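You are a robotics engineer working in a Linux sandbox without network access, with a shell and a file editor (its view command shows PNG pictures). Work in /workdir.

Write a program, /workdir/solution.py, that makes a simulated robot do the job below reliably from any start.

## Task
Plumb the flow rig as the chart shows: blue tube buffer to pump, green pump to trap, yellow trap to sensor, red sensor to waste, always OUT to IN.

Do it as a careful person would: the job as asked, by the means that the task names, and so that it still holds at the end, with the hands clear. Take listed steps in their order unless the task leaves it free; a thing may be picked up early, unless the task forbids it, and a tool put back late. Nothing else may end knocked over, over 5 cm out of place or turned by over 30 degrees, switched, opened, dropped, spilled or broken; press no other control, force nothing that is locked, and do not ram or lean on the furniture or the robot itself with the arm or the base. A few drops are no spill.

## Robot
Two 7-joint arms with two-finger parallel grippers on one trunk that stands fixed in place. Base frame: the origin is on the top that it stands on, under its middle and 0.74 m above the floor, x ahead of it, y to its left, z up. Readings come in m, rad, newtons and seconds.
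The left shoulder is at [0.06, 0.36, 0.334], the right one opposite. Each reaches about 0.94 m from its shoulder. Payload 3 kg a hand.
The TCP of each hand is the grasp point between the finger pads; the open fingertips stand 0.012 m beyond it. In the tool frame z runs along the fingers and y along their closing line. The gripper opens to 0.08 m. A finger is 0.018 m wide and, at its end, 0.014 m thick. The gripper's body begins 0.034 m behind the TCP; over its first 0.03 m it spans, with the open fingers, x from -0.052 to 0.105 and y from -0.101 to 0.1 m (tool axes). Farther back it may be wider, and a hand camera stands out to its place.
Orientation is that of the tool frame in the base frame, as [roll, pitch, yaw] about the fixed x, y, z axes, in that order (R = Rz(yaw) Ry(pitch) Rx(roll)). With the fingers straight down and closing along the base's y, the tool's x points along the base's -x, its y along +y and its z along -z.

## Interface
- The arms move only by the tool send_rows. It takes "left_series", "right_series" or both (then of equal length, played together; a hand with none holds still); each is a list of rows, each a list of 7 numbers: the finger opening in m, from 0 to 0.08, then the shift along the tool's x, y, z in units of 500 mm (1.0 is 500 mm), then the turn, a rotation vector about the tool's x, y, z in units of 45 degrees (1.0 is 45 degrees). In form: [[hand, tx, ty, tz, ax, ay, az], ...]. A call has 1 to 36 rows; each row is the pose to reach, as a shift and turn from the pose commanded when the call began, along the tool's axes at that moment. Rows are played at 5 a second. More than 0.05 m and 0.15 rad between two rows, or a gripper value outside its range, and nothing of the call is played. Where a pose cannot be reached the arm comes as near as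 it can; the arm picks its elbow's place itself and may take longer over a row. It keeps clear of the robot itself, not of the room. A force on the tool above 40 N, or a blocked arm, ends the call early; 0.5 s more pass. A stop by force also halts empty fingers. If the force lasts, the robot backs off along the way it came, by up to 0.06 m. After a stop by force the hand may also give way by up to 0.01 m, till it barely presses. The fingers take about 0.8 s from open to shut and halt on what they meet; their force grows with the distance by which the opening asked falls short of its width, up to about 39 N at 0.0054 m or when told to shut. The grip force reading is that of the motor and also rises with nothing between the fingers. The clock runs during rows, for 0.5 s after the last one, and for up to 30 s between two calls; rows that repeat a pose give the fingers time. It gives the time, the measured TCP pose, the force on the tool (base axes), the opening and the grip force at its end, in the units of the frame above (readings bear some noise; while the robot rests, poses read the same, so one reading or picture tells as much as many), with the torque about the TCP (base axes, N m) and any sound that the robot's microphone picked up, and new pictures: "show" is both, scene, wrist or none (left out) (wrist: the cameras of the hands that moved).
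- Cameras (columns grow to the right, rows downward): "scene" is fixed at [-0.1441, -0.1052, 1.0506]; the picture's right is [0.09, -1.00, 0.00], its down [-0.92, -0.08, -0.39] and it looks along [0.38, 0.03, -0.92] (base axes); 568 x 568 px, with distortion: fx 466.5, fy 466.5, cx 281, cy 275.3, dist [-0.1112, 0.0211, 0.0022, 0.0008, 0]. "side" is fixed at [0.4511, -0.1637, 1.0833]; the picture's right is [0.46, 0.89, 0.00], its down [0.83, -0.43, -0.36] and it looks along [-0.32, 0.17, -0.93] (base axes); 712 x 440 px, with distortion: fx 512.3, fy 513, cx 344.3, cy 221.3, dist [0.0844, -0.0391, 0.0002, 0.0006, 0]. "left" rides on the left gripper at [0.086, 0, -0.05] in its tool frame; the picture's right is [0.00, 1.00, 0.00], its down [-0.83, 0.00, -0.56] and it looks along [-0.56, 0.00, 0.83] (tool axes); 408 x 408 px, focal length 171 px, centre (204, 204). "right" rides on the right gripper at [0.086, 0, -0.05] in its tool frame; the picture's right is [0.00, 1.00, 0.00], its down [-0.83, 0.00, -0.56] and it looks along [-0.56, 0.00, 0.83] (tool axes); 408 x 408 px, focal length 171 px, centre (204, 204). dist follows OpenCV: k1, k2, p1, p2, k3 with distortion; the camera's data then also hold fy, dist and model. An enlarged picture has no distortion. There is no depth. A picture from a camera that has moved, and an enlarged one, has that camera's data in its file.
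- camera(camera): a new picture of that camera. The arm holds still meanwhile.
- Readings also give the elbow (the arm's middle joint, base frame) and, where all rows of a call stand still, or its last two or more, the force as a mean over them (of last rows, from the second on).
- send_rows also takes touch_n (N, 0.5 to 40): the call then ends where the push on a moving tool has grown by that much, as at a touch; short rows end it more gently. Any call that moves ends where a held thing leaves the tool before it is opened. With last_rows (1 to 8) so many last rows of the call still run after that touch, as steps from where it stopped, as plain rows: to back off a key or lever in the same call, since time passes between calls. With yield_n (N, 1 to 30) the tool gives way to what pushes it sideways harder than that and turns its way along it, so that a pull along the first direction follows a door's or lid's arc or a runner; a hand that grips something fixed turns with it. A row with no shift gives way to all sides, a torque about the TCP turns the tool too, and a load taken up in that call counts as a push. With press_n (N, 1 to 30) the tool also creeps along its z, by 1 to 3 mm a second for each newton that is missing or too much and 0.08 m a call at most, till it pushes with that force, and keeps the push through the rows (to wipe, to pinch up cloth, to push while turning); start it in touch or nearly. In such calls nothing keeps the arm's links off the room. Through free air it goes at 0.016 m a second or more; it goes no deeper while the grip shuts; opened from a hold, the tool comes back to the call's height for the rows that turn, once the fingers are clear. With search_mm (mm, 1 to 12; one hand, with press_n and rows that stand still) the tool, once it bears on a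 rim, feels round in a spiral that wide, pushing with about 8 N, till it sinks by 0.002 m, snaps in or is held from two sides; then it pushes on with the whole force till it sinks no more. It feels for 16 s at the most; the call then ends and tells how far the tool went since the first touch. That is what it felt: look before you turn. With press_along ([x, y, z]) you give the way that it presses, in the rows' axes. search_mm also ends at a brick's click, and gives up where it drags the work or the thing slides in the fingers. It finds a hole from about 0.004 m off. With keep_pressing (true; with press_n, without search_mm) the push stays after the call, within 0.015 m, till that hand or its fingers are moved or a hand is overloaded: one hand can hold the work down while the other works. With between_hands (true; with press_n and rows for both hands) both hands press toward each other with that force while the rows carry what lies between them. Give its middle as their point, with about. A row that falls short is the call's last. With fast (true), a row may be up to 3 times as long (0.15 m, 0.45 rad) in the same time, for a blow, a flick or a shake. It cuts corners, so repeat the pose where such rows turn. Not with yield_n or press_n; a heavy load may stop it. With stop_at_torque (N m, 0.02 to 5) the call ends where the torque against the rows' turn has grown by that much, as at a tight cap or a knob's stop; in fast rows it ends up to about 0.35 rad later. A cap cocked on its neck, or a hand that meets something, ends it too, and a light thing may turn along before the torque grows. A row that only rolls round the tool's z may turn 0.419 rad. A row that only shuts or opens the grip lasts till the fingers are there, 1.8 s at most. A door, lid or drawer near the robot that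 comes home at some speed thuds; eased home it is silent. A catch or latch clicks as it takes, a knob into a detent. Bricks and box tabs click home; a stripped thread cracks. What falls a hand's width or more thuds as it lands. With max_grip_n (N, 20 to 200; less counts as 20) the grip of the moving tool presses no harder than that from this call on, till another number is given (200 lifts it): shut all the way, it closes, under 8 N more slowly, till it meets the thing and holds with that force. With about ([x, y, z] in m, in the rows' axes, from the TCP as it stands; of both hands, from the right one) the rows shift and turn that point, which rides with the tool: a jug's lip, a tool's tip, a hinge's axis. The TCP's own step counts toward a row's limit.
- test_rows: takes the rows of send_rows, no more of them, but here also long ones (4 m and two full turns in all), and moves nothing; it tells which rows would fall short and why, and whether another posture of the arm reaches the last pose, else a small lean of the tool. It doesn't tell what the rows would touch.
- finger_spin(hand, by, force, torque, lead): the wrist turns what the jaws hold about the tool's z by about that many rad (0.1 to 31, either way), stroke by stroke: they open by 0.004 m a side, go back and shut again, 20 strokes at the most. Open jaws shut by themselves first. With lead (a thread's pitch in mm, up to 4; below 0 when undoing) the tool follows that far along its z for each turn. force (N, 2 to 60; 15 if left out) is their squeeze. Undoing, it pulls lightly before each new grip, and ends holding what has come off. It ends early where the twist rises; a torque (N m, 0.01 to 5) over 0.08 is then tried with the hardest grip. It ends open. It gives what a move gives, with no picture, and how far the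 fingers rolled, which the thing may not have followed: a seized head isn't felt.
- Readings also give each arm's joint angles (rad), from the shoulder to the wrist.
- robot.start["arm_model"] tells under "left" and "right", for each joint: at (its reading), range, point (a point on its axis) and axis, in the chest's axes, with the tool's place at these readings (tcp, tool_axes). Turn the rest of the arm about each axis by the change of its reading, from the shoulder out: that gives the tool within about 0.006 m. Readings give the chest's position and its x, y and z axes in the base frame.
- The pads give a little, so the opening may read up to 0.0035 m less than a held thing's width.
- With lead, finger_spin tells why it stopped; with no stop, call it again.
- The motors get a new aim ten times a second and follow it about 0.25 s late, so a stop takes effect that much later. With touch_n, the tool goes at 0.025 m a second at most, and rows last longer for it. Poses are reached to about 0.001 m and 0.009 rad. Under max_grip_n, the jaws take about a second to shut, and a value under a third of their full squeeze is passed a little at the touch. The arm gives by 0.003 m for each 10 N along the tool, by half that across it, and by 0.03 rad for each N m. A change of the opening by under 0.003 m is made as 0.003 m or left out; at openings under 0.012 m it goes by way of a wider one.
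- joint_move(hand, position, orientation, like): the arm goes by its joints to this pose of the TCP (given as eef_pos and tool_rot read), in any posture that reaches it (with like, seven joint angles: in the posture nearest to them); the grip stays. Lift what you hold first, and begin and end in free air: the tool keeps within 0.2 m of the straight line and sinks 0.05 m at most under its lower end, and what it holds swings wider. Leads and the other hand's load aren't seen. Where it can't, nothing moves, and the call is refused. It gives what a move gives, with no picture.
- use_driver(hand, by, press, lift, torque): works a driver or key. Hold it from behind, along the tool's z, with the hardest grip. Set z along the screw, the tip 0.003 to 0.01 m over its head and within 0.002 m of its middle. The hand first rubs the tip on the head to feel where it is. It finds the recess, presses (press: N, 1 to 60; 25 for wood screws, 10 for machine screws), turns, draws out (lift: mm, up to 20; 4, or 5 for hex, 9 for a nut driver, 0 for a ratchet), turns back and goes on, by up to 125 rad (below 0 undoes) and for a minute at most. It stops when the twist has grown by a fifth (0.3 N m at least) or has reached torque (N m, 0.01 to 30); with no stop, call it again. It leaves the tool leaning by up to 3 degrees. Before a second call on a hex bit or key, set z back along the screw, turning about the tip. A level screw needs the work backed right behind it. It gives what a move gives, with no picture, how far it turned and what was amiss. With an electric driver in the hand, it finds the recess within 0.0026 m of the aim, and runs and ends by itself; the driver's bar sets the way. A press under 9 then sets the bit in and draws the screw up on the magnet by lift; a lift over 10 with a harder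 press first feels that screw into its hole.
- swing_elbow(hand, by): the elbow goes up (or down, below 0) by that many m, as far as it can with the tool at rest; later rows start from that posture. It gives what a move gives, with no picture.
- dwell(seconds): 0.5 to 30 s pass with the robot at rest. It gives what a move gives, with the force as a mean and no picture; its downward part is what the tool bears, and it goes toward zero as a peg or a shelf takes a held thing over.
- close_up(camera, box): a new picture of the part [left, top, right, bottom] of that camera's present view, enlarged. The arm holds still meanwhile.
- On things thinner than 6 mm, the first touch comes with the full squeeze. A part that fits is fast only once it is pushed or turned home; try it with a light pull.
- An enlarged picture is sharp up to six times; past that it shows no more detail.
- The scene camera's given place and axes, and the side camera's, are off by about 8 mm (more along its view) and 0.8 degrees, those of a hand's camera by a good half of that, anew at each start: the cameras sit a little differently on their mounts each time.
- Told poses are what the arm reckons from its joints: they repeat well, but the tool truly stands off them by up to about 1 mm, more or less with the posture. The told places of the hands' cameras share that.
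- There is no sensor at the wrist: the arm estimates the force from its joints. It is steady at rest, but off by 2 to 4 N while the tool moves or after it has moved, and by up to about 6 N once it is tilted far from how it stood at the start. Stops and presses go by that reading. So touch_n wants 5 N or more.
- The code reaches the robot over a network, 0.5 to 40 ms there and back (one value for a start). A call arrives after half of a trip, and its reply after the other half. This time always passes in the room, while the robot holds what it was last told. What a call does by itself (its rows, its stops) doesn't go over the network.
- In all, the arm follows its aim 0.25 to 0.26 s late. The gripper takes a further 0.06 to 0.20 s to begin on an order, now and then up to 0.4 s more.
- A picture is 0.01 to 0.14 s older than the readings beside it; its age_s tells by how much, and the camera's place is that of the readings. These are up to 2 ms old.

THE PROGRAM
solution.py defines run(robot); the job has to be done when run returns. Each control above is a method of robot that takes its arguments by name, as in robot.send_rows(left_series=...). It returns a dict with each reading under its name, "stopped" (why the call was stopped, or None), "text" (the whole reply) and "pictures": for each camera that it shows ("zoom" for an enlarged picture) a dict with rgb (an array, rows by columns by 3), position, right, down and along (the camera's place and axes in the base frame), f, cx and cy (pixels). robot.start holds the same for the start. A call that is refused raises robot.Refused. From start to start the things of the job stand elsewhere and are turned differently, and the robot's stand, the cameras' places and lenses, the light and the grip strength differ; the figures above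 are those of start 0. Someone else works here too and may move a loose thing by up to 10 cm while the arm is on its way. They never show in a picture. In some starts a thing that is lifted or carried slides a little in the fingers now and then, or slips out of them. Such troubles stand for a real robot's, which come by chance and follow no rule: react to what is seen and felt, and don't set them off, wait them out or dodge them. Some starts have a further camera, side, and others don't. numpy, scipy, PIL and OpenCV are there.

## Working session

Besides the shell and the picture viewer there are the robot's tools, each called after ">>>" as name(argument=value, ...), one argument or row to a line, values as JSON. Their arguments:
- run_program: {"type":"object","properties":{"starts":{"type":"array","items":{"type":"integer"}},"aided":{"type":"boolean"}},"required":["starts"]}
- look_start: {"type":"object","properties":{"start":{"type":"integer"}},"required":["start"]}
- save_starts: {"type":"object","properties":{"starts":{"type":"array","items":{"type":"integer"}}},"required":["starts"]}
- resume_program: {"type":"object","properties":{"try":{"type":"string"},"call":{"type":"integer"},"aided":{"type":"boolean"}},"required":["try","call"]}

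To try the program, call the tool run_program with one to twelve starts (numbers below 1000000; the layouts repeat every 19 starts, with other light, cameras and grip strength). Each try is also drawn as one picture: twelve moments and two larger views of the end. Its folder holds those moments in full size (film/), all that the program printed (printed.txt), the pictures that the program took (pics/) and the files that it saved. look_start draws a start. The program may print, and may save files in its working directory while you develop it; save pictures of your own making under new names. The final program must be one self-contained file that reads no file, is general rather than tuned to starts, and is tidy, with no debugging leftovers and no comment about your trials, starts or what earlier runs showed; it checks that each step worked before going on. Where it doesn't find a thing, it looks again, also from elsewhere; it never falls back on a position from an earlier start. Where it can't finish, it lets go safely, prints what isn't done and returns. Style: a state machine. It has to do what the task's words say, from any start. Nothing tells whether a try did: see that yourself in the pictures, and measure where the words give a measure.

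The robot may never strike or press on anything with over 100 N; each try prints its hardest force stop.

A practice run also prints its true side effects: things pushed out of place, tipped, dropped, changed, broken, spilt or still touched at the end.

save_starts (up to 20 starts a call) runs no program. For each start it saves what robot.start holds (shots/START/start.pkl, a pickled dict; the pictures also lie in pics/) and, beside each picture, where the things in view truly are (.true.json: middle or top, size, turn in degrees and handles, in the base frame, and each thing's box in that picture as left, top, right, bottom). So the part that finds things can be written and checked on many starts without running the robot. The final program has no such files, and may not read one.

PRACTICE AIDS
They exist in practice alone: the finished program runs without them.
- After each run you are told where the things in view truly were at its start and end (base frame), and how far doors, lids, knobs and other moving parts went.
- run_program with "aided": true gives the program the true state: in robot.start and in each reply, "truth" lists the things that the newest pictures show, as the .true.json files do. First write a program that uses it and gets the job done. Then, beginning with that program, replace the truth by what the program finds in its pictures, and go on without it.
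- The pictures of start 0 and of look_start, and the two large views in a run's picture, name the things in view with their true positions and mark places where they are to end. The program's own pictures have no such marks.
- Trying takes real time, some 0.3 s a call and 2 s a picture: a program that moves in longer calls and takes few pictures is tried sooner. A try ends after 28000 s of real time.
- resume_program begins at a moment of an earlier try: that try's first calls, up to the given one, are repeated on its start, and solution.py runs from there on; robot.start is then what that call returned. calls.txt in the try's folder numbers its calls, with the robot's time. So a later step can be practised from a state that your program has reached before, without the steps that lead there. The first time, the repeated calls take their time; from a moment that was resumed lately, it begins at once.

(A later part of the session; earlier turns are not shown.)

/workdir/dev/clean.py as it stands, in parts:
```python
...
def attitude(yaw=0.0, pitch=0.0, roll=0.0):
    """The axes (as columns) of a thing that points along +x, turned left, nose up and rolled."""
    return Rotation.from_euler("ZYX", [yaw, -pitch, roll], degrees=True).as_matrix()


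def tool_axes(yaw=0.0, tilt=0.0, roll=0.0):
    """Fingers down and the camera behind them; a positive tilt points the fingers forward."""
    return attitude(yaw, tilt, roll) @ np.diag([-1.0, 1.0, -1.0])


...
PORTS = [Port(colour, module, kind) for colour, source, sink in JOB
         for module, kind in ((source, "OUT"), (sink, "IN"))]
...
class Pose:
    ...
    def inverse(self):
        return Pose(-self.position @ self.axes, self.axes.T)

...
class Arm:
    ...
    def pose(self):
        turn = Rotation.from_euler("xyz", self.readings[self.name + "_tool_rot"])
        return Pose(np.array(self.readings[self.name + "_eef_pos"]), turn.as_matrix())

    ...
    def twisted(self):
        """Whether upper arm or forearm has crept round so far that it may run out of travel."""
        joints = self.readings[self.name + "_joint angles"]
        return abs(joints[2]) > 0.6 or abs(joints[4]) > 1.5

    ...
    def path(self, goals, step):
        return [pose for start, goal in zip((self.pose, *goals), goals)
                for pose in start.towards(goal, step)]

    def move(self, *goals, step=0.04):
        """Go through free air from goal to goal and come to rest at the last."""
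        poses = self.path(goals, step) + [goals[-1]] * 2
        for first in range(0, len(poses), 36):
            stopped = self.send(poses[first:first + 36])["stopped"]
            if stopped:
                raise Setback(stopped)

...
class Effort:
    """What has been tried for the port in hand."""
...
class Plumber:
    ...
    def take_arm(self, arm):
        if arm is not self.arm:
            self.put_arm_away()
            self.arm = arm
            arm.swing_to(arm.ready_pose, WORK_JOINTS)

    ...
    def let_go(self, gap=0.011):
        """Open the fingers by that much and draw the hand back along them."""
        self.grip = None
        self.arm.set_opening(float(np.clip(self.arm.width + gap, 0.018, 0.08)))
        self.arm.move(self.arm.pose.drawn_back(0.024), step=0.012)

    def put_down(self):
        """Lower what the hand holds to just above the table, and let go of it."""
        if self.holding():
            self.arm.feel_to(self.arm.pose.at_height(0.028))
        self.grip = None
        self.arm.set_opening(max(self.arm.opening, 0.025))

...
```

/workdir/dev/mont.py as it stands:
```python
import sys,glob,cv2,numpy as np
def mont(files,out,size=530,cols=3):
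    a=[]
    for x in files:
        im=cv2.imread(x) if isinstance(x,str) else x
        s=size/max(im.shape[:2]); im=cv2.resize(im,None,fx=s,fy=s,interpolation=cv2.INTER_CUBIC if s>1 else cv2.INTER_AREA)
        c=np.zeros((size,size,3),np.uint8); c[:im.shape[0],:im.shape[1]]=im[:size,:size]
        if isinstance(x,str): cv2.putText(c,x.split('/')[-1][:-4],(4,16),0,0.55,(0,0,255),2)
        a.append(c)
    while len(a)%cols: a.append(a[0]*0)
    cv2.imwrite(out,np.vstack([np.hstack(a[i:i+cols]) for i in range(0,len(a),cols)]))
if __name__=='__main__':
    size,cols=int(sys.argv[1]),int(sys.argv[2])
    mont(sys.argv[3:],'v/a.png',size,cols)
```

View /workdir/v/a.png

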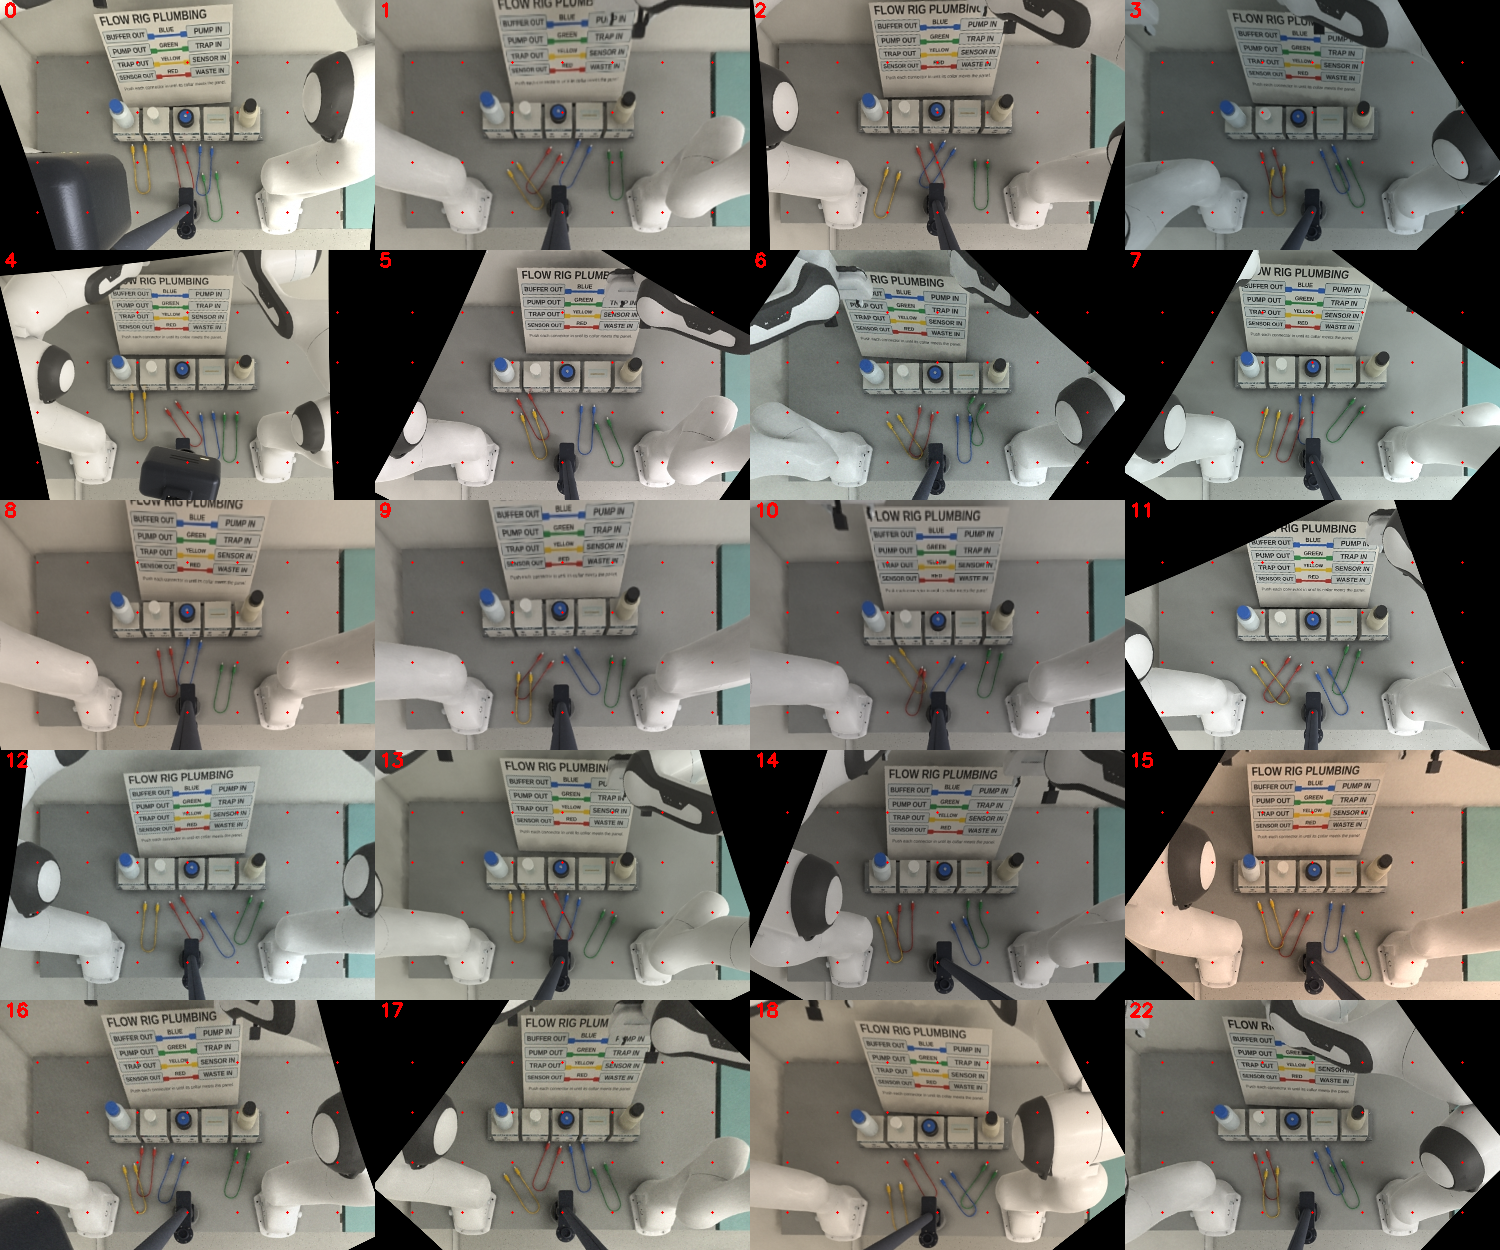

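```bash
cd /workdir && cat src/b_see.py
```

```text
# ---------------------------------------------------------------------------------------------
# Seeing
# ---------------------------------------------------------------------------------------------

class View:
    """A picture of a hand's camera, with that camera's place corrected for its mount."""

    def __init__(self, picture, tool, mount, white):
        self.rgb = np.asarray(picture["rgb"], np.float32) / (255.0 * np.float32(white))
        self.grey = self.rgb.mean(axis=2)
        self.hsv = cv2.cvtColor(cv2.GaussianBlur(self.rgb, (0, 0), 0.7) + 0.01, cv2.COLOR_RGB2HSV)
        self.paints = {colour: self.paint(*spec) for colour, spec in PAINTS.items()}
        self.hidden = np.zeros_like(self.grey)
        self.focal = picture["f"]
        self.middle = np.array([picture["cx"], picture["cy"]]) - 0.5
        self.tool = tool
        self.told_origin = np.array(picture["position"])
        self.told_axes = np.array([picture["right"], picture["down"], picture["along"]])
        self.remount(mount)

    def remount(self, mount):
        """mount: the camera's shift and turn (rad) from its told place, in the tool's axes."""
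        self.origin = self.told_origin + self.tool @ mount[:3]
        self.axes = self.told_axes @ Rotation.from_rotvec(self.tool @ mount[3:]).as_matrix().T

    def paint(self, hue, tolerance, none, full):
        near = np.clip((tolerance - np.abs(wrap(self.hsv[..., 0] - hue))) / 5.0 + 0.5, 0, 1)
        return near * np.clip((self.hsv[..., 1] - none) / (full - none), 0, 1)

    def hide(self, corners):
        """Disregard what lies behind or within the convex body with these corners."""
        pixels = np.clip(self.project(corners), -1e4, 1e4).astype(np.int32)
        cv2.fillConvexPoly(self.hidden, cv2.convexHull(pixels), 1.0)
        for paint in self.paints.values():
            paint[self.hidden > 0] = 0.0

    def covered(self, colour):
        """Where something else may hide a thing of this colour."""
        others = [paint for name, paint in self.paints.items() if name != colour]
        return np.max(others + [self.hidden], axis=0)

    def project(self, points):
        local = (points - self.origin) @ self.axes.T
        return self.middle + self.focal * local[..., :2] / np.maximum(local[..., 2:], 1e-3)

    def rays(self, pixels):
        flat = (pixels - self.middle) / self.focal
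        return np.concatenate([flat, np.ones_like(flat[..., :1])], axis=-1) @ self.axes

    def pixel_size(self, points):
        return (points - self.origin) @ self.axes[2] / self.focal

    def shows(self, point, margin=0):
        pixel = self.project(point)
        return bool(np.all(pixel > margin) and np.all(pixel < len(self.grey) - 1 - margin))

    def sample(self, image, points, outside=0.0):
        """The image's values where a two-dimensional array of points appears."""
        where = np.clip(self.project(points), -1e4, 1e4).astype(np.float32)
        return cv2.remap(image, where, None, cv2.INTER_LINEAR, borderValue=outside)


def white_of(picture):
    """The colour cast of a camera, from a picture that shows mostly grey and white things."""
    rgb = cv2.blur(np.asarray(picture["rgb"], np.float32), (5, 5)).reshape(-1, 3)
    rgb = rgb[(rgb.min(axis=1) > 30) & (rgb.max(axis=1) < 245)]
    return np.median(rgb / rgb.mean(axis=1, keepdims=True), axis=0) if len(rgb) else np.ones(3)


def find_rig(view):
    """The rig's rough place, by the light and dark pattern of its front; None if it isn't seen."""
    grey = cv2.GaussianBlur(view.grey, (0, 0), 1.0)
    middles = np.array([Rig.module_y(module) for module in MODULES])
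    across = (middles[:, None] + MODULE_WIDTH * np.array([-0.42, 0.0, 0.42])).ravel()
    ends = (middles[0] + MODULE_WIDTH / 2 + 0.012) * np.array([1, -1])
    groups = [(1.0, grid([0.0], across, [0.058])), (1.0, grid([0.007], across, [MODULE_HEIGHT])),
              (1.0, grid([0.0], middles, [0.02, 0.035])), (0.4, grid([0.0], across, [BAND_HEIGHT])),
              (0.3, grid([0.0], middles[1:] + MODULE_PITCH / 2, [0.04, 0.06, 0.08])),
              (0.5, grid([0.0], [Rig.port_y(port) for port in PORTS], [PORT_HEIGHT])),
              (0.6, grid([0.0], ends, [0.04, 0.06, 0.08])), (0.6, grid([-0.01], middles, [0.0]))]
    points = np.concatenate([group.reshape(-1, 3) for _, group in groups])
    light = np.concatenate([np.full(group.size // 3, value) for value, group in groups])
    light = unit(light - light.mean())
    places = grid(np.arange(0.18, 0.42, 0.003), np.arange(-0.18, 0.18, 0.004), [0.0])
    places = places.reshape(-1, 1, 3)
    best, found = 0.6, None
    for yaw in np.arange(-20.0, 20.1, 1.0):
        seen = view.sample(grey, places + points @ attitude(yaw).T, float(grey.mean()))
        seen -= seen.mean(axis=1, keepdims=True)
        score = seen @ light / (np.linalg.norm(seen, axis=1) + 0.02)
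        if score.max() > best:
            best, found = score.max(), Rig(*places[score.argmax(), 0], yaw)
    return found


def match_ports(view, rig, slack):
    """The pixels of the empty ports that the view shows within slack of their expected places."""
    step, half = 0.0004, 27
    radius = step * np.linalg.norm(grid(*[np.arange(-half, half + 1)] * 2), axis=-1)
    model = np.select([radius < PORT_HOLE, radius < PORT_RING], [0.2, 0.6], 1.0)
    model = cv2.GaussianBlur(model.astype(np.float32), (0, 0), 1.2)
    reach = int(slack / step)
    span = step * np.arange(-half - reach, half + reach + 1)
    patch = grid([0.0], span, span)[0] @ rig.axes.T
    scores = {port: cv2.matchTemplate(view.sample(view.grey, rig.mouth(port) + patch), model,
                                      cv2.TM_CCOEFF_NORMED)
              for port in PORTS if view.shows(rig.mouth(port))}
    matches = {}
    for port, score in scores.items():
        i, j = np.unravel_index(score.argmax(), score.shape)
        if score[i, j] < 0.85 or min(i, j) < 1 or max(i, j) >= 2 * reach:
            continue
        fine = [0.5 * (a - c) / min(a - 2 * b + c, -1e-9)
                for a, b, c in (score[i - 1:i + 2, j], score[i, j - 1:j + 2])]
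        shift = step * (np.array([i, j]) + fine - reach)
        matches[port] = view.project(rig.mouth(port) + rig.axes[:, 1:] @ shift)
    return matches


def calibrate(views, rig):
    """The camera's mount and the rig's place that best explain the ports in all the views.

    Returns None if too few ports are seen or if they don't agree."""
    state = np.r_[np.zeros(6), rig.pose]
    spread = np.array([0.005] * 3 + [0.008] * 3 + [0.05, 0.05, 0.0001, 10.0])
    expected = state.copy()

    def errors(guess):
        placed, parts = Rig(*guess[6:]), [0.2 * (guess - expected) / spread]
        for view, found in zip(views, matches):
            view.remount(guess[:6])
            for port, pixel in found.items():
                mouth = placed.mouth(port)
                parts.append((view.project(mouth) - pixel) * view.pixel_size(mouth) * 1000)
        return np.concatenate(parts)

    for slack in (0.024, 0.008, 0.003):
        matches = [match_ports(view, Rig(*state[6:]), slack) for view in views]
        if sum(len(found) >= 2 for found in matches) < 3:
            return None
        state = least_squares(errors, state, loss="soft_l1", f_scale=0.3, x_scale=spread).x
        miss = np.abs(errors(state)[len(state):])
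    return (state[:6], Rig(*state[6:])) if np.median(miss) < 0.5 else None


def outline_distance(view, connector, pixels):
    """How far the pixels lie outside the outline of the connector's coloured parts."""
    distances = []
    for part in (COLLAR, RELIEF, (RELIEF[0] - 0.008, RELIEF[0], TUBE_RADIUS)):
        rims = view.project(connector.rims(*part))
        hull = rims[cv2.convexHull(rims.astype(np.float32), returnPoints=False)[:, 0]]
        edges = np.roll(hull, -1, axis=0) - hull + 1e-9
        normals = unit(edges[:, ::-1] * [1, -1])
        distances.append((pixels @ normals.T - (hull * normals).sum(axis=1)).max(axis=1))
    return np.min(distances, axis=0)


def fit_connector(views, colour, guess, spread, rounds=2):
    """Move a guessed connector till its outline covers its colour in all the views.

    spread: how far it may be off along its axis, sideways, upward, in heading and in pitch."""
    frame = attitude(heading_of(guess.axis), pitch_of(guess.axis))
    spread, state = np.array([*spread, 0.0002]), np.zeros(6)  # the last one swells the outline
    views = [view for view in views if view.shows(guess.centre, 5)]

    def moved(change):
        change = change * spread
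        return Connector(guess.centre + frame @ change[:3], frame @ attitude(*change[3:5])[:, 0])

    def cover(change, view, pixels):
        outside = outline_distance(view, moved(change), pixels) * view.pixel_size(guess.centre)
        return 0.5 - 0.5 * np.tanh((outside - (change[5] - 0.5) * spread[5]) / 0.0006)

    def errors(change):
        return np.concatenate([change] + [0.3 * (cover(change, view, pixels) - seen) * weight
                                          for view, pixels, seen, weight in patches])

    if not views:
        return Connector(guess.centre, guess.axis, 0.0)
    for _ in range(rounds):
        patches, connector = [], moved(state)
        for view in views:
            size = view.pixel_size(guess.centre)
            pixels = view.project(connector.centre) + grid(
                *[np.arange(-0.026, 0.026, 0.0007) / size] * 2).reshape(-1, 2)
            keep = (outline_distance(view, connector, pixels) * size < 0.004) & np.all(
                (pixels > 0) & (pixels < len(view.grey) - 1), axis=1)
            where = pixels[None, keep].astype(np.float32)
            seen, other = (cv2.remap(image, where, None, cv2.INTER_LINEAR)[0]
                           for image in (view.paints[colour], view.covered(colour)))
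            patches.append((view, pixels[keep], seen, 1.0 - other))
        state = least_squares(errors, state, max_nfev=12, ftol=1e-3, xtol=1e-3).x
    connector, overlaps = moved(state), []
    for view, pixels, seen, weight in patches:
        model = cover(state, view, pixels)
        overlaps.append((np.minimum(model, seen) * weight).sum()
                        / max((np.maximum(model, seen) * weight).sum(), 1.0))
    connector.quality = float(np.mean(overlaps))
    return connector


def connector_stencil(heading, step):
    """Weights that favour a connector with that heading on a map of one colour."""
    span = step * np.arange(-int(0.028 / step), int(0.028 / step) + 1)
    along, side, _ = np.moveaxis(grid(span, span, [0.0])[:, :, 0] @ attitude(heading), -1, 0)
    side = np.abs(side)
    beside = (along > COLLAR[0] + 0.001) & (along < COLLAR[1] - 0.001)
    behind = (along > RELIEF[0] - 0.005) & (along < COLLAR[0] - 0.002)
    ahead = (along > COLLAR[1] + 0.002) & (along < COLLAR[1] + 0.007)
    parts = ((0.5, beside & (side < 0.003)), (0.4, beside & (side > 0.003) & (side < 0.0058)),
             (0.1, behind & (side < 0.002)), (-0.4, beside & (side > 0.0085) & (side < 0.011)),
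             (-0.3, behind & (side > 0.0055) & (side < 0.009)), (-0.3, ahead & (side < 0.004)))
    return sum(weight * part / part.sum() for weight, part in parts).astype(np.float32)


def spot_connectors(views, colour, rig, y_range, heights, least):
    """Rough places of the connectors of one colour in front of the rig, the likeliest first."""
    step = 0.0012
    xs, ys = np.arange(-rig.origin[0] - 0.02, 0.0, step), np.arange(*y_range, step)
    headings = np.arange(0.0, 360.0, 15.0)
    stencils = [connector_stencil(heading, step) for heading in headings]
    others = [view.covered(colour) for view in views]
    best = np.zeros((len(xs), len(ys)), np.float32)
    best_height, best_heading = best.copy(), best.copy()
    for height in heights:
        points = rig.to_base(grid(xs, ys, [height])[:, :, 0])
        own = np.array([view.sample(view.paints[colour], points) for view in views])
        hidden = np.array([view.sample(other, points, 1.0) for view, other in zip(views, others)])
        solid = np.minimum((own + 0.8 * hidden).min(axis=0), own.max(axis=0) + 0.4 * hidden.min(0))
        if not solid.any():
            continue
        for heading, stencil in zip(headings, stencils):
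            score = cv2.filter2D(solid, -1, stencil, borderType=cv2.BORDER_CONSTANT) - height
            better = score > best
            best[better] = score[better]
            best_height[better], best_heading[better] = height, heading
    found = []
    while best.max() > least and len(found) < 5:
        i, j = np.unravel_index(best.argmax(), best.shape)
        found.append(Connector(rig.to_base([xs[i], ys[j], best_height[i, j]]),
                               attitude(rig.yaw + best_heading[i, j])[:, 0], float(best[i, j])))
        way = attitude(best_heading[i, j])[1::-1, 0] / step
        ends = [tuple(int(value) for value in [j, i] + along * way) for along in (-0.02, 0.006)]
        cv2.line(best, *ends, 0.0, int(0.018 / step))
    return found


def settled(connector):
    """The connector resting on the table, if it was measured to lie about that low."""
    axis = connector.axis if abs(pitch_of(connector.axis)) > 2.5 else connector.axis * [1, 1, 0]
    resting = Connector(connector.centre.copy(), unit(axis), connector.quality)
    resting.centre[2] -= resting.rims(*COLLAR)[:, 2].min()
    return resting if connector.centre[2] < resting.centre[2] + 0.0015 else connector


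def measure_connectors(views, colour, rig, near):
    """The connectors of one colour near a place, measured in several views."""
    y = rig.to_rig(near)[1]
    heights = (0.0065, 0.011, 0.017, 0.024, 0.032, 0.040, PORT_HEIGHT)
    found = []
    for rough in spot_connectors(views, colour, rig, (y - 0.12, y + 0.12), heights, 0.45):
        fits = [rough]
        for sign in (1, -1, -1):  # nose and tail are easily mistaken for each other
            guess = Connector(fits[-1].centre, sign * fits[-1].axis)
            fits.append(fit_connector(views, colour, guess, (0.005, 0.005, 0.005, 15, 15)))
        found.append(settled(max(fits[1:], key=lambda fit: fit.quality)))
    kept = []
    for fit in sorted(found, key=lambda fit: -fit.quality):
        sight = unit(fit.centre - views[0].origin)
        apart = [np.linalg.norm(np.cross(fit.centre - one.centre, sight)) for one in kept]
        if fit.quality > 0.65 and min(apart, default=1.0) > 0.011:
            kept.append(fit)
    return kept[:2]


def measure_held(view, colour, expected):
    """The pose of a connector between the fingers, seen from behind; None if it doesn't show.

    Slid and pitched versions of the expected pose are scored by the edges at its three rims."""
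    smooth = cv2.GaussianBlur(view.rgb, (0, 0), 1.5)
    tint = cv2.cvtColor(np.float32([[[PAINTS[colour][0], 1, 1]]]), cv2.COLOR_HSV2RGB)[0, 0]
    tint = unit(tint - tint.mean())
    rear, front, radius = COLLAR[0] + 0.001, COLLAR[1] - 0.0005, COLLAR[2] - 0.0002  # chamfered
    face, side = expected.place([rear, 0.0, 0.0]), expected.axes[:, 1]
    sight = unit(face - view.origin)
    slides = grid(np.linspace(-0.009, 0.009, 7), np.linspace(-0.0012, 0.0012, 7),
                  np.linspace(-0.01, 0.01, 51)).reshape(-1, 3)
    faces = face + slides @ np.array([sight, side, np.cross(sight, side)])
    best, found = 1.35, None
    for pitch in range(-40, 51, 2):
        axes = expected.axes @ attitude(0.0, pitch)
        outward = CIRCLE @ axes[:, 1:].T

        def edge(along, size):
            """The colours just inside a rim, and their step to those just outside."""
            middles = faces[:, None] + (along - rear) * axes[:, 0]
            inside, outside = (view.sample(smooth, middles + (size + offset) * outward)
                               for offset in (-0.0003, 0.0003))
            return inside, inside - outside

        inside, step = edge(rear, radius)
        score = np.tanh(np.linalg.norm(step, axis=2) / 0.06) * np.clip(inside @ tint / 0.08, 0, 1)
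        step = edge(RELIEF[0] + 0.0007, RELIEF[2] - 0.0001)[1]
        score += np.tanh(np.linalg.norm(step, axis=2) / 0.03)
        to_camera = unit(view.origin - face - (front - rear) * axes[:, 0] - radius * outward)
        in_sight = np.clip((to_camera * outward).sum(axis=1) / 0.08, 0, 1)
        score += 1.5 * in_sight * (np.tanh(edge(front, radius)[1] @ tint / 0.04) - 0.55)
        score = score.mean(axis=1) - 0.002 * abs(pitch) - 12.5 * np.abs(slides[:, 0])
        if score.max() > best:
            best, found = score.max(), Pose(faces[score.argmax()] - rear * axes[:, 0], axes)
    return found if found and stray_share(view, colour, found) < 0.08 else None


def stray_share(view, colour, pose):
    """How much of the thick coloured thing between the fingers lies outside a connector's pose."""
    size = view.pixel_size(pose.position)
    disc = cv2.getStructuringElement(cv2.MORPH_ELLIPSE, (int(0.0045 / size) * 2 + 1,) * 2)
    coloured = (view.paints[colour] > 0.4).astype(np.uint8)
    pixels = np.argwhere(cv2.morphologyEx(coloured, cv2.MORPH_OPEN, disc, borderValue=0))[::7, ::-1]
    pixels = pixels[np.abs(pixels[:, 0] - view.project(pose.position)[0]) * size < COLLAR[2]]
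    outside = outline_distance(view, Connector(pose.position, pose.axes[:, 0]), pixels) * size
    return np.count_nonzero(outside > 0.0012) / max(len(pixels), 1)


def nose_points(views, colour, rig, near):
    """Points (x, y, z, radius) on the white noses of the connectors of one colour near a place."""
    y = rig.to_rig(near)[1]
    found = spot_connectors(views, colour, rig, (y - 0.12, y + 0.12), (0.0065, 0.011), 0.6)
    points = [np.r_[point, NOSE[2]] for one in found for point in one.at([0.014, 0.018])]
    return np.reshape(points, (-1, 4))


def tube_points(views, colour, rig):
    """Points (x, y, z, radius) on the middle line of a tube, as the first view shows it."""
    ridges, gaps = [], []
    for view in views:
        depth = cv2.distanceTransform((view.paints[colour] > 0.5).astype(np.uint8), cv2.DIST_L2, 5)
        ridge = (depth > 1.5) & (depth > cv2.dilate(depth, np.ones((5, 5))) - 0.8)
        gap = cv2.distanceTransform((~ridge).astype(np.uint8), cv2.DIST_L2, 5)
        ridges.append((ridge, depth))
        gaps.append(np.where(view.covered(colour) > 0.5, np.minimum(gap, 2.5), gap))
    first, (ridge, depth) = views[0], ridges[0]
    rows, columns = np.nonzero(ridge)
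    rays = first.rays(np.stack([columns, rows], axis=1).astype(float))
    down = rays[:, 2] < -0.2
    rays, widths = rays[down][:20000], depth[rows, columns][down][:20000]
    if not len(rays):
        return np.zeros((0, 4))
    heights = np.arange(TUBE_RADIUS, 0.08, 0.001)
    points = first.origin + rays[:, None] * ((heights - first.origin[2]) / rays[:, 2:])[..., None]
    miss = sum(np.minimum(view.sample(gap, points, 3.5), 8.0)
               for view, gap in zip(views[1:], gaps[1:])) / max(len(views) - 1, 1)
    level = (miss + 25.0 * heights).argmin(axis=1)
    index = np.arange(len(level))
    points, miss = points[index, level], miss[index, level]
    radii = np.clip(widths * first.pixel_size(points), TUBE_RADIUS, COLLAR[2])
    cloud = np.c_[points, radii][(miss < 4.0) & (rig.to_rig(points)[:, 0] < 0.0)]
    _, cell = np.unique(np.round(cloud[:, :2] / 0.002), axis=0, return_inverse=True)
    cell = cell.ravel()
    return np.array([np.median(cloud[cell == k], axis=0) for k in np.unique(cell)]).reshape(-1, 4)


def trace_tube(connector, cloud, length=0.19, step=0.007):
    """Follow a tube back from its connector, also across short stretches where it is hidden.

    Returns a list of (distance along the tube, point, way to the connector)."""
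    cloud, flatten = cloud[cloud[:, 3] < 0.005, :3], np.array([1.0, 1.0, 0.4])  # heights are rough
    points, distances = list(connector.at([COLLAR[0], RELIEF[0]])), [-COLLAR[0], -RELIEF[0]]
    while len(cloud) and distances[-1] < length:
        offsets = (cloud - points[-1]) * flatten
        spans = np.linalg.norm(offsets, axis=1) + 1e-9
        ahead = offsets @ unit((points[-1] - points[-2]) * flatten) / spans
        costs = np.where((spans > step) & (ahead > 0.2), spans * (4.0 - 3.0 * ahead), np.inf)
        if costs.min() > 0.08:
            break
        near = np.linalg.norm(offsets - offsets[costs.argmin()], axis=1) < 0.003
        points.append(np.median(cloud[near], axis=0))
        distances.append(distances[-1] + np.linalg.norm(points[-1] - points[-2]))
    return [(distance, point, unit(before - after)) for distance, before, point, after
            in zip(distances[2:], points[1:], points[2:], points[3:])]
```

```bash
cd /workdir && ls dev; cat dev/build.sh; ls -t dev/x_*.py | head -1 | xargs cat; cat dev/vw.py; ls runs/031_start38 runs/031_start38/film; head -50 runs/031_start38/dev.txt | cut -c1-200
```

```text
ba.py
ba0.pkl
body.py
body2.py
body3.py
build.sh
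chk.py
clean.py
dec.py
e1.py
e10.py
e11.py
e2.py
e3.py
e4.py
e5.py
e6.py
e7.py
e8.py
e9.py
fold.py
g.py
geo.py
gs.py
ik.py
kin.py
lay.py
ld.py
lib.py
mont.py
ov.py
post.py
r14.py
reach.py
reachfit.py
seat.py
sh.py
slide.py
sub.py
sum.py
t1.py
t2.py
t3.py
t4.py
t5.py
t6.py
t7.py
t8.py
t_see.py
top.py
vw.py
wrap.py
x_hoist.py
x_hook.py
x_pull.py
x_reach.py
x_up.py
cd /workdir
cat src/a_model.py src/b_see.py src/c_plan.py src/d_move.py src/e_job.py > dev/clean.py
if [ "$1" = final ]; then cp dev/clean.py solution.py; else cat dev/clean.py dev/wrap.py > solution.py; fi
python3 -m py_compile solution.py && wc -l solution.py

def run(robot):
    rd = dict(robot.start); arm = Arm(robot, rd, 'right', -1); arm.white = np.ones(3)
    ims = []
    def shot():
        ims.append(robot.camera(camera='right')['pictures']['right']['rgb'][::-1, ::-1, ::-1])
        print(arm.pose.position.round(3), arm.width, rd['right_contact_force'], rd['right_ft_torque'], arm.heard)
    shot()
    arm.set_opening(0.031); shot()
    for k in range(7):
        goal = arm.pose.drawn_back(0.012) if k < 2 else arm.pose.shifted(0.012 * UP)
        arm.move(goal, step=0.006); shot()
    cv2.imwrite('m.png', np.vstack([np.hstack(ims[i:i + 3]) for i in (0, 3, 6)]))
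import sys,pickle,cv2,numpy as np
sys.path.insert(0,'dev')
from mont import mont
L=pickle.load(open(f'runs/{sys.argv[1]}/log.pkl','rb'))['views']
size,cols=int(sys.argv[2]),int(sys.argv[3])
sel=[]
for a in sys.argv[4:]:
    if a.isdigit(): sel.append(int(a))
    elif ':' in a and a[0].isdigit(): sel+=list(range(*[int(x) for x in a.split(':')]))
    else:
        st,*r=a.split(':'); r=[int(x) for x in r]
        sel+=[i for i,v in enumerate(L) if v['state']==st][slice(*r) if r else slice(None)]
ims=[]
for i in sel:
    v=L[i]; im=cv2.imdecode(v['png'],1)[::-1,::-1].copy()
    cv2.putText(im,f"{i} #{v['n']} {v['state']} {v['cam'][0]} p{v['port']}",(4,20),0,0.7,(0,0,255),2); ims.append(im)
mont(ims,'v/a.png',size,cols)
runs/031_start38:
calls.txt
dev.txt
film
film.png
log.pkl
pics
printed.txt
solution.py

runs/031_start38/film:
00_0s.png
01_35s.png
02_62s.png
03_111s.png
04_168s.png
05_248s.png
06_318s.png
07_456s.png
08_630s.png
09_822s.png
10_913s.png
11_1018s.png
CLEAR_THE_WAY None None
    #1 1.9 send l  p [0.5199 0.2199 0.5499] [-0. -0.  0.] F [0.2, 0.9, 0.0] w 0.0801 q [ 0.1 -0.2  0.2  1.8  0.   1.6  0.3] ey 0.344 
    #2 4.1 join l  p [0.5201 0.2201 0.5503] [ 0.2 -0.1  0.1] F [-0.2, -1.2, 0.8] w 0.0801 q [ 0.9 -0.3 -0.5  1.7 -0.1  1.6  0.4] ey 0.3948 
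    #3 6.4 send r  p [ 0.5198 -0.2194  0.55  ] [ 0.1  0.2 -0.1] F [-1.8, 1.5, 1.8] w 0.0801 q [ 0.2 -0.2  0.1  1.8  0.   1.6  0.3] ey -0.349 
    #4 8.4 join r  p [ 0.52   -0.22    0.5496] [ 0.1  0.1 -0.1] F [0.3, 2.1, 1.8] w 0.0801 q [ 0.9 -0.3 -0.5  1.8 -0.1  1.6  0.4] ey -0.3961 
FIND_THE_RIG None None
    #5 10.3 join l  p [ 0.2493 -0.0198  0.2897] [ 0.   0.3 -0.1] F [-0.3, 0.2, -0.9] w 0.0801 q [ 1.1 -0.3 -0.   2.5 -0.   0.9  1.1] ey 0.3802 
    #6 11.7 send l  p [ 0.23   -0.0002  0.2408] [ 0.1 11.7  0. ] F [-0.8, 1.0, -0.1] w 0.0801 q [ 1.1 -0.4  0.1  2.7 -0.2  0.7  1.3] ey 0.3831 
    #7 view 0
    #9 14.9 send l  p [0.2153 0.0311 0.1092] [-31.4   9.9   0.3] F [0.4, 1.0, -1.3] w 0.0801 q [ 1.  -0.   0.1  2.9 -0.6  0.2  1.1] ey 0.297 
    #10 view 1
    #12 17.7 send l  p [ 0.2138 -0.0387  0.1108] [24.3  9.9 -0.1] F [-0.3, 0.3, -0.1] w 0.0801 q [ 1.   0.1  0.2  2.6 -0.4  0.5  2. ] ey 0.2531 
    #13 view 2
    #15 19.5 send l  p [ 0.2107 -0.1386  0.1104] [-1.2 19.9 -0.1] F [-0.7, 1.3, 0.9] w 0.0801 q [ 1.2  0.3  0.1  2.3 -0.8  0.5  2. ] ey 0.1959 
    #16 view 3
    #18 21.5 send l  p [ 0.2121 -0.099   0.1592] [-1.  -9.7 15. ] F [-1.1, -0.5, 0.3] w 0.0801 q [ 0.9  0.2  0.3  2.2 -0.   1.   1.2] ey 0.2242 
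    #19 view 4
    #21 23.4 send l  p [ 0.25   -0.0195  0.2907] [-0.1 -0.1 -0. ] F [0.6, 0.2, -1.2] w 0.0801 q [ 0.9 -0.3  0.2  2.5  0.1  0.9  1. ] ey 0.3671 
    #22 25.6 join l  p [0.5201 0.2207 0.5498] [-0.3  0.1 -0.2] F [-0.1, 0.0, -0.5] w 0.0801 q [ 0.9 -0.3 -0.5  1.8 -0.1  1.6  0.4] ey 0.3959 
    #23 27.6 join r  p [0.2496 0.02   0.29  ] [ 0.1 -0.1  0. ] F [0.6, 0.5, 3.8] w 0.0801 q [ 1.1 -0.3 -0.   2.5 -0.   0.9  1.1] ey -0.3789 
    #24 28.9 send r  p [0.2303 0.0004 0.2397] [-0.1 12.  -0.1] F [1.6, 1.3, 3.0] w 0.0801 q [ 1.1 -0.3  0.1  2.7 -0.2  0.7  1.4] ey -0.382 
    #25 view 5
    #27 32.1 send r  p [ 0.2152 -0.0233  0.1098] [30.8 10.  -0.1] F [-0.3, 0.3, 3.4] w 0.0801 q [ 1.  -0.   0.1  2.9 -0.6  0.2  1.1] ey -0.2931 
    #28 view 6
    #30 34.7 send r  p [0.2128 0.0464 0.1108] [-23.9  10.1   0. ] F [0.7, 0.2, 0.9] w 0.0801 q [ 1.1  0.1  0.2  2.6 -0.4  0.5  2. ] ey -0.2483 
    #31 view 7
    #33 36.5 send r  p [0.2112 0.1478 0.11  ] [ 1.3 20.1  0.1] F [0.0, 0.4, 0.5] w 0.0801 q [ 1.2  0.3  0.1  2.3 -0.8  0.5  1.9] ey -0.1901 
    #34 view 8
    #36 38.5 send r  p [0.2124 0.1064 0.1596] [  0.6 -10.3 -14.9] F [2.1, 1.0, 2.7] w 0.0801 q [0.9 0.3 0.3 2.2 0.  1.  1.2] ey -0.2199 
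    #37 view 9
  rig [ 0.2806 -0.0004 -0.      0.1412] [-0.0014 -0.0001  0.0015 -0.0007 -0.0024 -0.0129]
  rig [ 0.2795  0.0013 -0.0001  0.0267] [-0.0054 -0.0047  0.0025  0.0067  0.0221  0.014 ]
  cpu 3.1
CHOOSE_PORT None right
SEEK blue tube in BUFFER OUT right
    #39 40.4 send r  p [0.2595 0.0001 0.2406] [  0.2 -19.6  -0.1] F [1.1, 0.7, 2.2] w 0.0801 q [ 0.8 -0.2  0.2  2.5  0.4  1.1  0.7] ey -0.3301 
    #40 view 10
  target [ 0.2434 -0.07    0.0064]
SURVEY blue tube in BUFFER OUT right
    #42 42.0 send r  p [ 0.2588 -0.0003  0.1798] [ -0.1 -20.2  -0.1] F [-0.5, 2.2, 3.3] w 0.0801 q [ 0.8 -0.   0.2  2.5  0.4  0.9  0.7] ey -0.301 
    #43 view 11
    #45 43.6 send r  p [ 0.2056 -0.0796  0.1596] [ 0.3 -6.1 -0. ] F [-0.4, 0.8, 2.4] w 0.0801 q [ 0.8 -0.3  0.3  2.9  0.3  0.6  0.8] ey -0.3679 
    #46 view 12
    #48 45.4 send r  p [0.205  0.0797 0.1603] [-0.2 -5.9  0.3] F [0.7, 0.7, 0.8] w 0.0801 q [0.8 0.1 0.4 2.5 0.1 0.6 1.1] ey -0.2679 
    #49 view 13
  conn [ 0.2479 -0.0463  0.0065] -2 0 0.92
  conn [ 0.2397 -0.0925  0.0065] -4 0 0.91
  true [0.248, -0.047, 0.007] -2.0 0
  true [0.239, -0.093, 0.007] -4.0 0
  cpu 3.1
```

```bash
cd /workdir && cp -r src src_031 && cat > dev/x_hoist.py <<'E'

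class X(Plumber):
    ims = []
    def shot(s, label, cams=('scene', 'side')):
        row = []
        for c in cams:
            c = s.arm.name if c == 'hand' else c
            im = np.ascontiguousarray(s.robot.camera(camera=c)['pictures'][c]['rgb'][..., ::-1])
            if c == s.arm.name: im = im[::-1, ::-1].copy()
            im = cv2.resize(im, (int(im.shape[1] * 420 / im.shape[0]), 420)); cv2.putText(im, label, (4, 20), 0, 0.7, (0, 0, 255), 2)
            cv2.imwrite(f'x{len(s.ims):02d}.png', im); s.ims.append(im)
        a = s.arm; print(label, a.pose.position.round(3), a.width, a.readings[a.name + '_contact_force'], np.round(a.readings[a.name + '_joint angles'], 1), a.readings[a.name + '_elbow'], a.heard)
    todo = [(4, 1), (7, 0)]
    def order_ends(s, ends): pass
    def arm_cost(s, arm, place): return arm is not s.want
    def other_arm(s): return s.arm
    def choose_port(s):
        if not s.todo: return s.finish
        p, a = s.todo.pop(0); s.effort = Effort(PORTS[p]); s.want = s.arms[a]; s.take_arm(s.want)
        return s.seek
    def carry(s):
        a, g = s.arm, s.grip; sd = a.side
        print('grip', g.spot, g.lean, g.pose.position)
        def at(x, y, z, yaw=0): return Pose(np.array([x, y, z]), attitude(yaw)) @ g.held.inverse()
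        y0 = a.pose.position[1]
        a.move(at(0.22, y0, 0.2), step=0.025); s.shot('up.2', ['scene'])
        a.move(at(0.25, y0, 0.48), step=0.025); s.shot('up', ['scene', 'side'])
        a.move(at(0.29, 0.2 * sd, 0.48), at(0.29, 0.43 * sd, 0.48), step=0.025); s.shot('over', ['scene'])
        a.move(at(0.47, 0.44 * sd, 0.03), step=0.02); s.shot('depot', ['scene', 'hand'])
        a.move(at(0.29, 0.43 * sd, 0.48), at(0.29, 0.2 * sd, 0.48), step=0.025)
        if sd < 0:
            a.move(at(0.25, -0.2, 0.48), at(0.25, -0.2, 0.38), at(0.22, -0.03, 0.12), step=0.02); s.shot('land', ['scene', 'hand'])
            a.move(at(0.25, 0.086, 0.08), step=0.02); s.shot('port', ['scene', 'side'])
            a.move(at(0.25, 0.0, 0.48), at(0.29, 0.43 * sd, 0.48), step=0.025)
            a.move(at(0.47, 0.44 * sd, 0.012), step=0.02); s.let_go()
            a.opening = 0.08
            a.move(Pose(np.array([0.5, -0.44, 0.24]), tool_axes(0, -20))); s.shot('rel', ['hand'])
            a.move(Pose(np.array([0.4, -0.4, 0.36]), tool_axes()), Pose(np.array([0.35, -0.1, 0.36]), tool_axes()), a.ready_pose)
        else:
            a.move(at(0.24, -0.22, 0.48), at(0.24, -0.22, 0.38), at(0.17, -0.2, 0.22), at(0.24, -0.224, 0.06), step=0.02); s.shot('land', ['scene', 'hand'])
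            s.put_down()
        return s.choose_port
    lay_out = carry
def run(robot):
    X(robot).run()
E
sh dev/build.sh && cat dev/clean.py dev/x_hoist.py > solution.py
```

```text
1825 solution.py
```

>>> run_program(
  starts=[0],
  aided=true,
)

```text
start 0: the program ran to its end; ended at 416 s after 571 calls; force stops 4, the hardest at 48 N; side effects: rig red tube b is still touched; picture: runs/032_start0/film.png
truly, at the start (base frame, m): yellow tube middle [0.148, 0.188, 0.003]; yellow connector middle [0.249, 0.223, 0.007], turned -84.0 degrees; yellow connector middle [0.254, 0.173, 0.007], turned -84.0 degrees; red tube middle [0.149, 0.017, 0.003]; red connector middle [0.247, 0.064, 0.007], turned -75.0 degrees; red connector middle [0.253, 0.018, 0.007], turned -75.0 degrees; blue tube middle [0.14, -0.062, 0.003]; blue connector middle [0.248, -0.047, 0.007], turned -92.0 degrees; blue connector middle [0.239, -0.093, 0.007], turned -94.0 degrees; green tube middle [0.035, -0.101, 0.004]; green connector middle [0.134, -0.059, 0.007], turned -80.0 degrees; green connector middle [0.141, -0.112, 0.007], turned -82.0 degrees; plumbing chart middle [0.519, 0.045, 0.133], turned -86.0 degrees
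truly, at the end (base frame, m): yellow tube middle [0.289, -0.413, 0.003]; yellow connector middle [0.378, -0.484, 0.007], turned -142.0 degrees; yellow connector middle [0.294, -0.524, 0.007], turned -161.0 degrees; red tube middle [0.222, 0.355, 0.328]; red connector middle [0.216, 0.389, 0.147], turned 80.0 degrees; red connector middle [0.29, 0.359, 0.478], turned -89.0 degrees; blue tube middle [0.14, -0.06, 0.003]; blue connector middle [0.247, -0.046, 0.007], turned -92.0 degrees; blue connector middle [0.24, -0.091, 0.007], turned -96.0 degrees; green tube middle [0.035, -0.101, 0.004]; green connector middle [0.134, -0.059, 0.007], turned -80.0 degrees; green connector middle [0.141, -0.112, 0.007], turned -82.0 degrees
arther than a row can; nothing moved
grip -0.0105 25.725581392954922 [0.24359594 0.01560817 0.01553087]
up.2 [0.287 0.359 0.486] 0.0114 [1.3, 0.9, 0.6] [-1.5 -1.7  0.3  2.6  0.9  2.  -1.1] [0.0648, 0.0351, 0.3641] 
up [0.287 0.359 0.487] 0.0114 [1.3, 0.9, 0.6] [-1.5 -1.7  0.3  2.6  0.9  2.  -1.1] [0.0648, 0.0351, 0.3641] 
over [0.287 0.359 0.487] 0.0114 [1.3, 0.9, 0.6] [-1.5 -1.7  0.3  2.6  0.9  2.  -1.1] [0.0648, 0.0351, 0.3641] 
depot [0.287 0.359 0.487] 0.0114 [1.3, 0.9, 0.6] [-1.5 -1.7  0.3  2.6  0.9  2.  -1.1] [0.0648, 0.0351, 0.3641] 
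carry: row 1 steps farther than a row can; nothing moved
grip -0.0105 25.725581392954922 [0.24359594 0.01560817 0.01553087]
up.2 [0.287 0.36  0.486] 0.0114 [-0.8, 1.5, -0.1] [-1.5 -1.7  0.3  2.6  0.9  2.  -1.1] [0.067, 0.035, 0.3629] 
up [0.286 0.359 0.486] 0.0114 [-0.4, 1.3, -0.3] [-1.5 -1.7  0.3  2.6  0.9  2.  -1.1] [0.0659, 0.035, 0.3629] 
over [0.286 0.359 0.486] 0.0114 [-0.4, 1.3, -0.3] [-1.5 -1.7  0.3  2.6  0.9  2.  -1.1] [0.0659, 0.035, 0.3629] 
depot [0.286 0.359 0.486] 0.0114 [-0.4, 1.3, -0.3] [-1.5 -1.7  0.3  2.6  0.9  2.  -1.1] [0.0659, 0.035, 0.3629] 
carry: row 1 steps farther than a row can; nothing moved
grip -0.0105 25.725581392954922 [0.24359594 0.01560817 0.01553087]
up.2 [0.287 0.361 0.485] 0.0114 [1.8, 0.0, 0.7] [-1.5 -1.7  0.3  2.6  0.9  2.  -1.1] [0.0663, 0.035, 0.3641] 
up [0.284 0.361 0.484] 0.0114 [1.7, 0.0, 0.6] [-1.5 -1.7  0.3  2.6  0.9  2.  -1.1] [0.0641, 0.0349, 0.363] 
over [0.284 0.361 0.484] 0.0114 [1.7, 0.0, 0.5] [-1.5 -1.7  0.3  2.6  0.9  2.  -1.1] [0.0641, 0.0349, 0.363] 
depot [0.284 0.361 0.484] 0.0114 [1.7, 0.0, 0.5] [-1.5 -1.7  0.3  2.6  0.9  2.  -1.1] [0.0641, 0.0349, 0.363] 
carry: row 1 steps farther than a row can; nothing moved
grip -0.0105 25.725581392954922 [0.24359594 0.01560817 0.01553087]
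up.2 [0.287 0.362 0.484] 0.0114 [-0.2, 1.1, 1.8] [-1.5 -1.7  0.3  2.6  0.9  2.  -1.1] [0.0661, 0.035, 0.364] 
up [0.284 0.361 0.484] 0.0114 [0.3, 1.3, 1.2] [-1.5 -1.7  0.3  2.6  0.9  2.  -1.1] [0.064, 0.0351, 0.3631] 
over [0.284 0.361 0.484] 0.0114 [0.3, 1.3, 1.1] [-1.5 -1.7  0.3  2.6  0.9  2.  -1.1] [0.064, 0.0351, 0.3631] 
depot [0.284 0.361 0.484] 0.0114 [0.2, 1.3, 1.1] [-1.5 -1.7  0.3  2.6  0.9  2.  -1.1] [0.064, 0.0351, 0.3631] 
carry: row 1 steps farther than a row can; nothing moved
Not done: blue tube in BUFFER OUT; blue tube in PUMP IN; green tube in PUMP OUT; green tube in TRAP IN; yellow tube in TRAP OUT; yellow tube in SENSOR IN; red tube in SENSOR OUT; red tube in WASTE IN
```

```bash
cd /workdir && head -24 runs/032_start0/printed.txt | cut -c1-220; python3 -c "
import sys,cv2; sys.path.insert(0,'dev')
import numpy as np
ims=[cv2.resize(cv2.imread(f'runs/032_start0/x{i:02d}.png'),(400,400)) for i in range(16)]
cv2.imwrite('v/a.png',np.vstack([np.hstack(ims[i:i+4]) for i in range(0,16,4)]))"
```

```text
grip -0.007 26.184103573088308 [0.24471701 0.22093968 0.01553087]
up.2 [0.212 0.217 0.21 ] 0.0116 [-0.3, 1.0, 0.1] [ 1.4  0.3 -0.   2.1 -0.6  0.8  1.8] [0.0879, -0.196, 0.6151] 
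up [0.242 0.219 0.49 ] 0.0116 [0.9, 2.0, 0.3] [ 1.3  0.1  0.1  1.6 -0.5  1.4  1.5] [0.079, -0.2529, 0.6421] 
over [ 0.284 -0.43   0.488] 0.0116 [-1.8, 0.8, 1.3] [ 0.9 -1.7 -0.4  2.7 -0.7  1.8  0.6] [-0.1209, -0.6291, 0.3751] 
depot [ 0.358 -0.434  0.301] 0.0116 [-0.9, 1.7, 2.9] [ 0.5 -1.6 -1.   3.  -1.2  1.2  0.5] [-0.1749, -0.5799, 0.385] 
land [ 0.212 -0.03   0.13 ] 0.0116 [-0.3, 0.8, 0.0] [ 0.3 -0.2  0.9  2.9 -0.9  0.4  2.1] [0.039, -0.3011, 0.655] 
port [0.242 0.085 0.089] 0.0116 [0.7, 0.9, -0.1] [-0.9 -0.5  2.2  2.5 -0.3  0.3  1.7] [0.0012, -0.172, 0.5949] 
rel [ 0.5   -0.439  0.241] 0.0798 [2.0, 0.7, 0.3] [ 1.5 -0.7 -1.5  2.2 -0.7  1.5  0.4] [0.1301, -0.5739, 0.57] 
grip -0.0105 25.725581392954922 [0.24359594 0.01560817 0.01553087]
up.2 [0.222 0.013 0.115] 0.0116 [0.3, 0.4, -0.5] [ 2.9  0.4 -1.5  2.8 -0.2  0.3  1.7] [-0.0432, 0.2449, 0.6221] 
up [0.223 0.012 0.117] 0.0116 [0.4, 0.3, 0.0] [ 2.9  0.4 -1.5  2.8 -0.3  0.3  1.8] [-0.0239, 0.2499, 0.63] 
over [0.223 0.013 0.118] 0.0116 [0.3, 0.9, 0.6] [ 2.9  0.3 -1.6  2.8 -0.5  0.3  1.9] [-0.001, 0.256, 0.6382] 
depot [0.263 0.083 0.105] 0.0116 [0.0, 0.8, 1.3] [ 2.8  0.4 -1.7  3.  -0.6  0.1  1.8] [-0.011, 0.245, 0.631] 
carry: row 1 steps farther than a row can; nothing moved
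grip -0.0105 25.725581392954922 [0.24359594 0.01560817 0.01553087]
up.2 [0.265 0.076 0.114] 0.0116 [0.5, 0.3, -0.7] [ 2.9  0.4 -1.8  3.  -0.5  0.1  1.7] [-0.0139, 0.2541, 0.6341] 
up [0.265 0.075 0.115] 0.0116 [-0.1, 0.4, -1.1] [ 2.9  0.4 -1.8  3.  -0.5  0.1  1.7] [-0.0139, 0.2541, 0.6341] 
over [0.265 0.075 0.115] 0.0116 [0.0, 0.4, -1.1] [ 2.9  0.4 -1.8  3.  -0.5  0.1  1.7] [-0.0139, 0.2541, 0.6341] 
carry: stopped in row 5 (left hand): the force on the tool passed its limit at 40 N (the readings are from after the stop); the commanded pose is now the measured one
grip -0.0105 25.725581392954922 [0.24359594 0.01560817 0.01553087]
up.2 [0.281 0.135 0.118] 0.0116 [1.1, -0.6, 0.4] [ 2.9  0.5 -1.4  3.   1.1  0.   0.4] [-0.074, 0.2351, 0.6039] 
up [0.281 0.135 0.118] 0.0116 [1.1, -0.6, 0.5] [ 2.9  0.5 -1.4  3.   1.1  0.   0.4] [-0.074, 0.2351, 0.6039] 
over [0.281 0.135 0.118] 0.0116 [1.1, -0.6, 0.4] [ 2.9  0.5 -1.4  3.   1.1  0.   0.4] [-0.074, 0.2351, 0.6039] 
carry: stopped in row 3 (left hand): the force on the tool passed its limit at 40 N (the readings are from after the stop); the commanded pose is now the measured one
```

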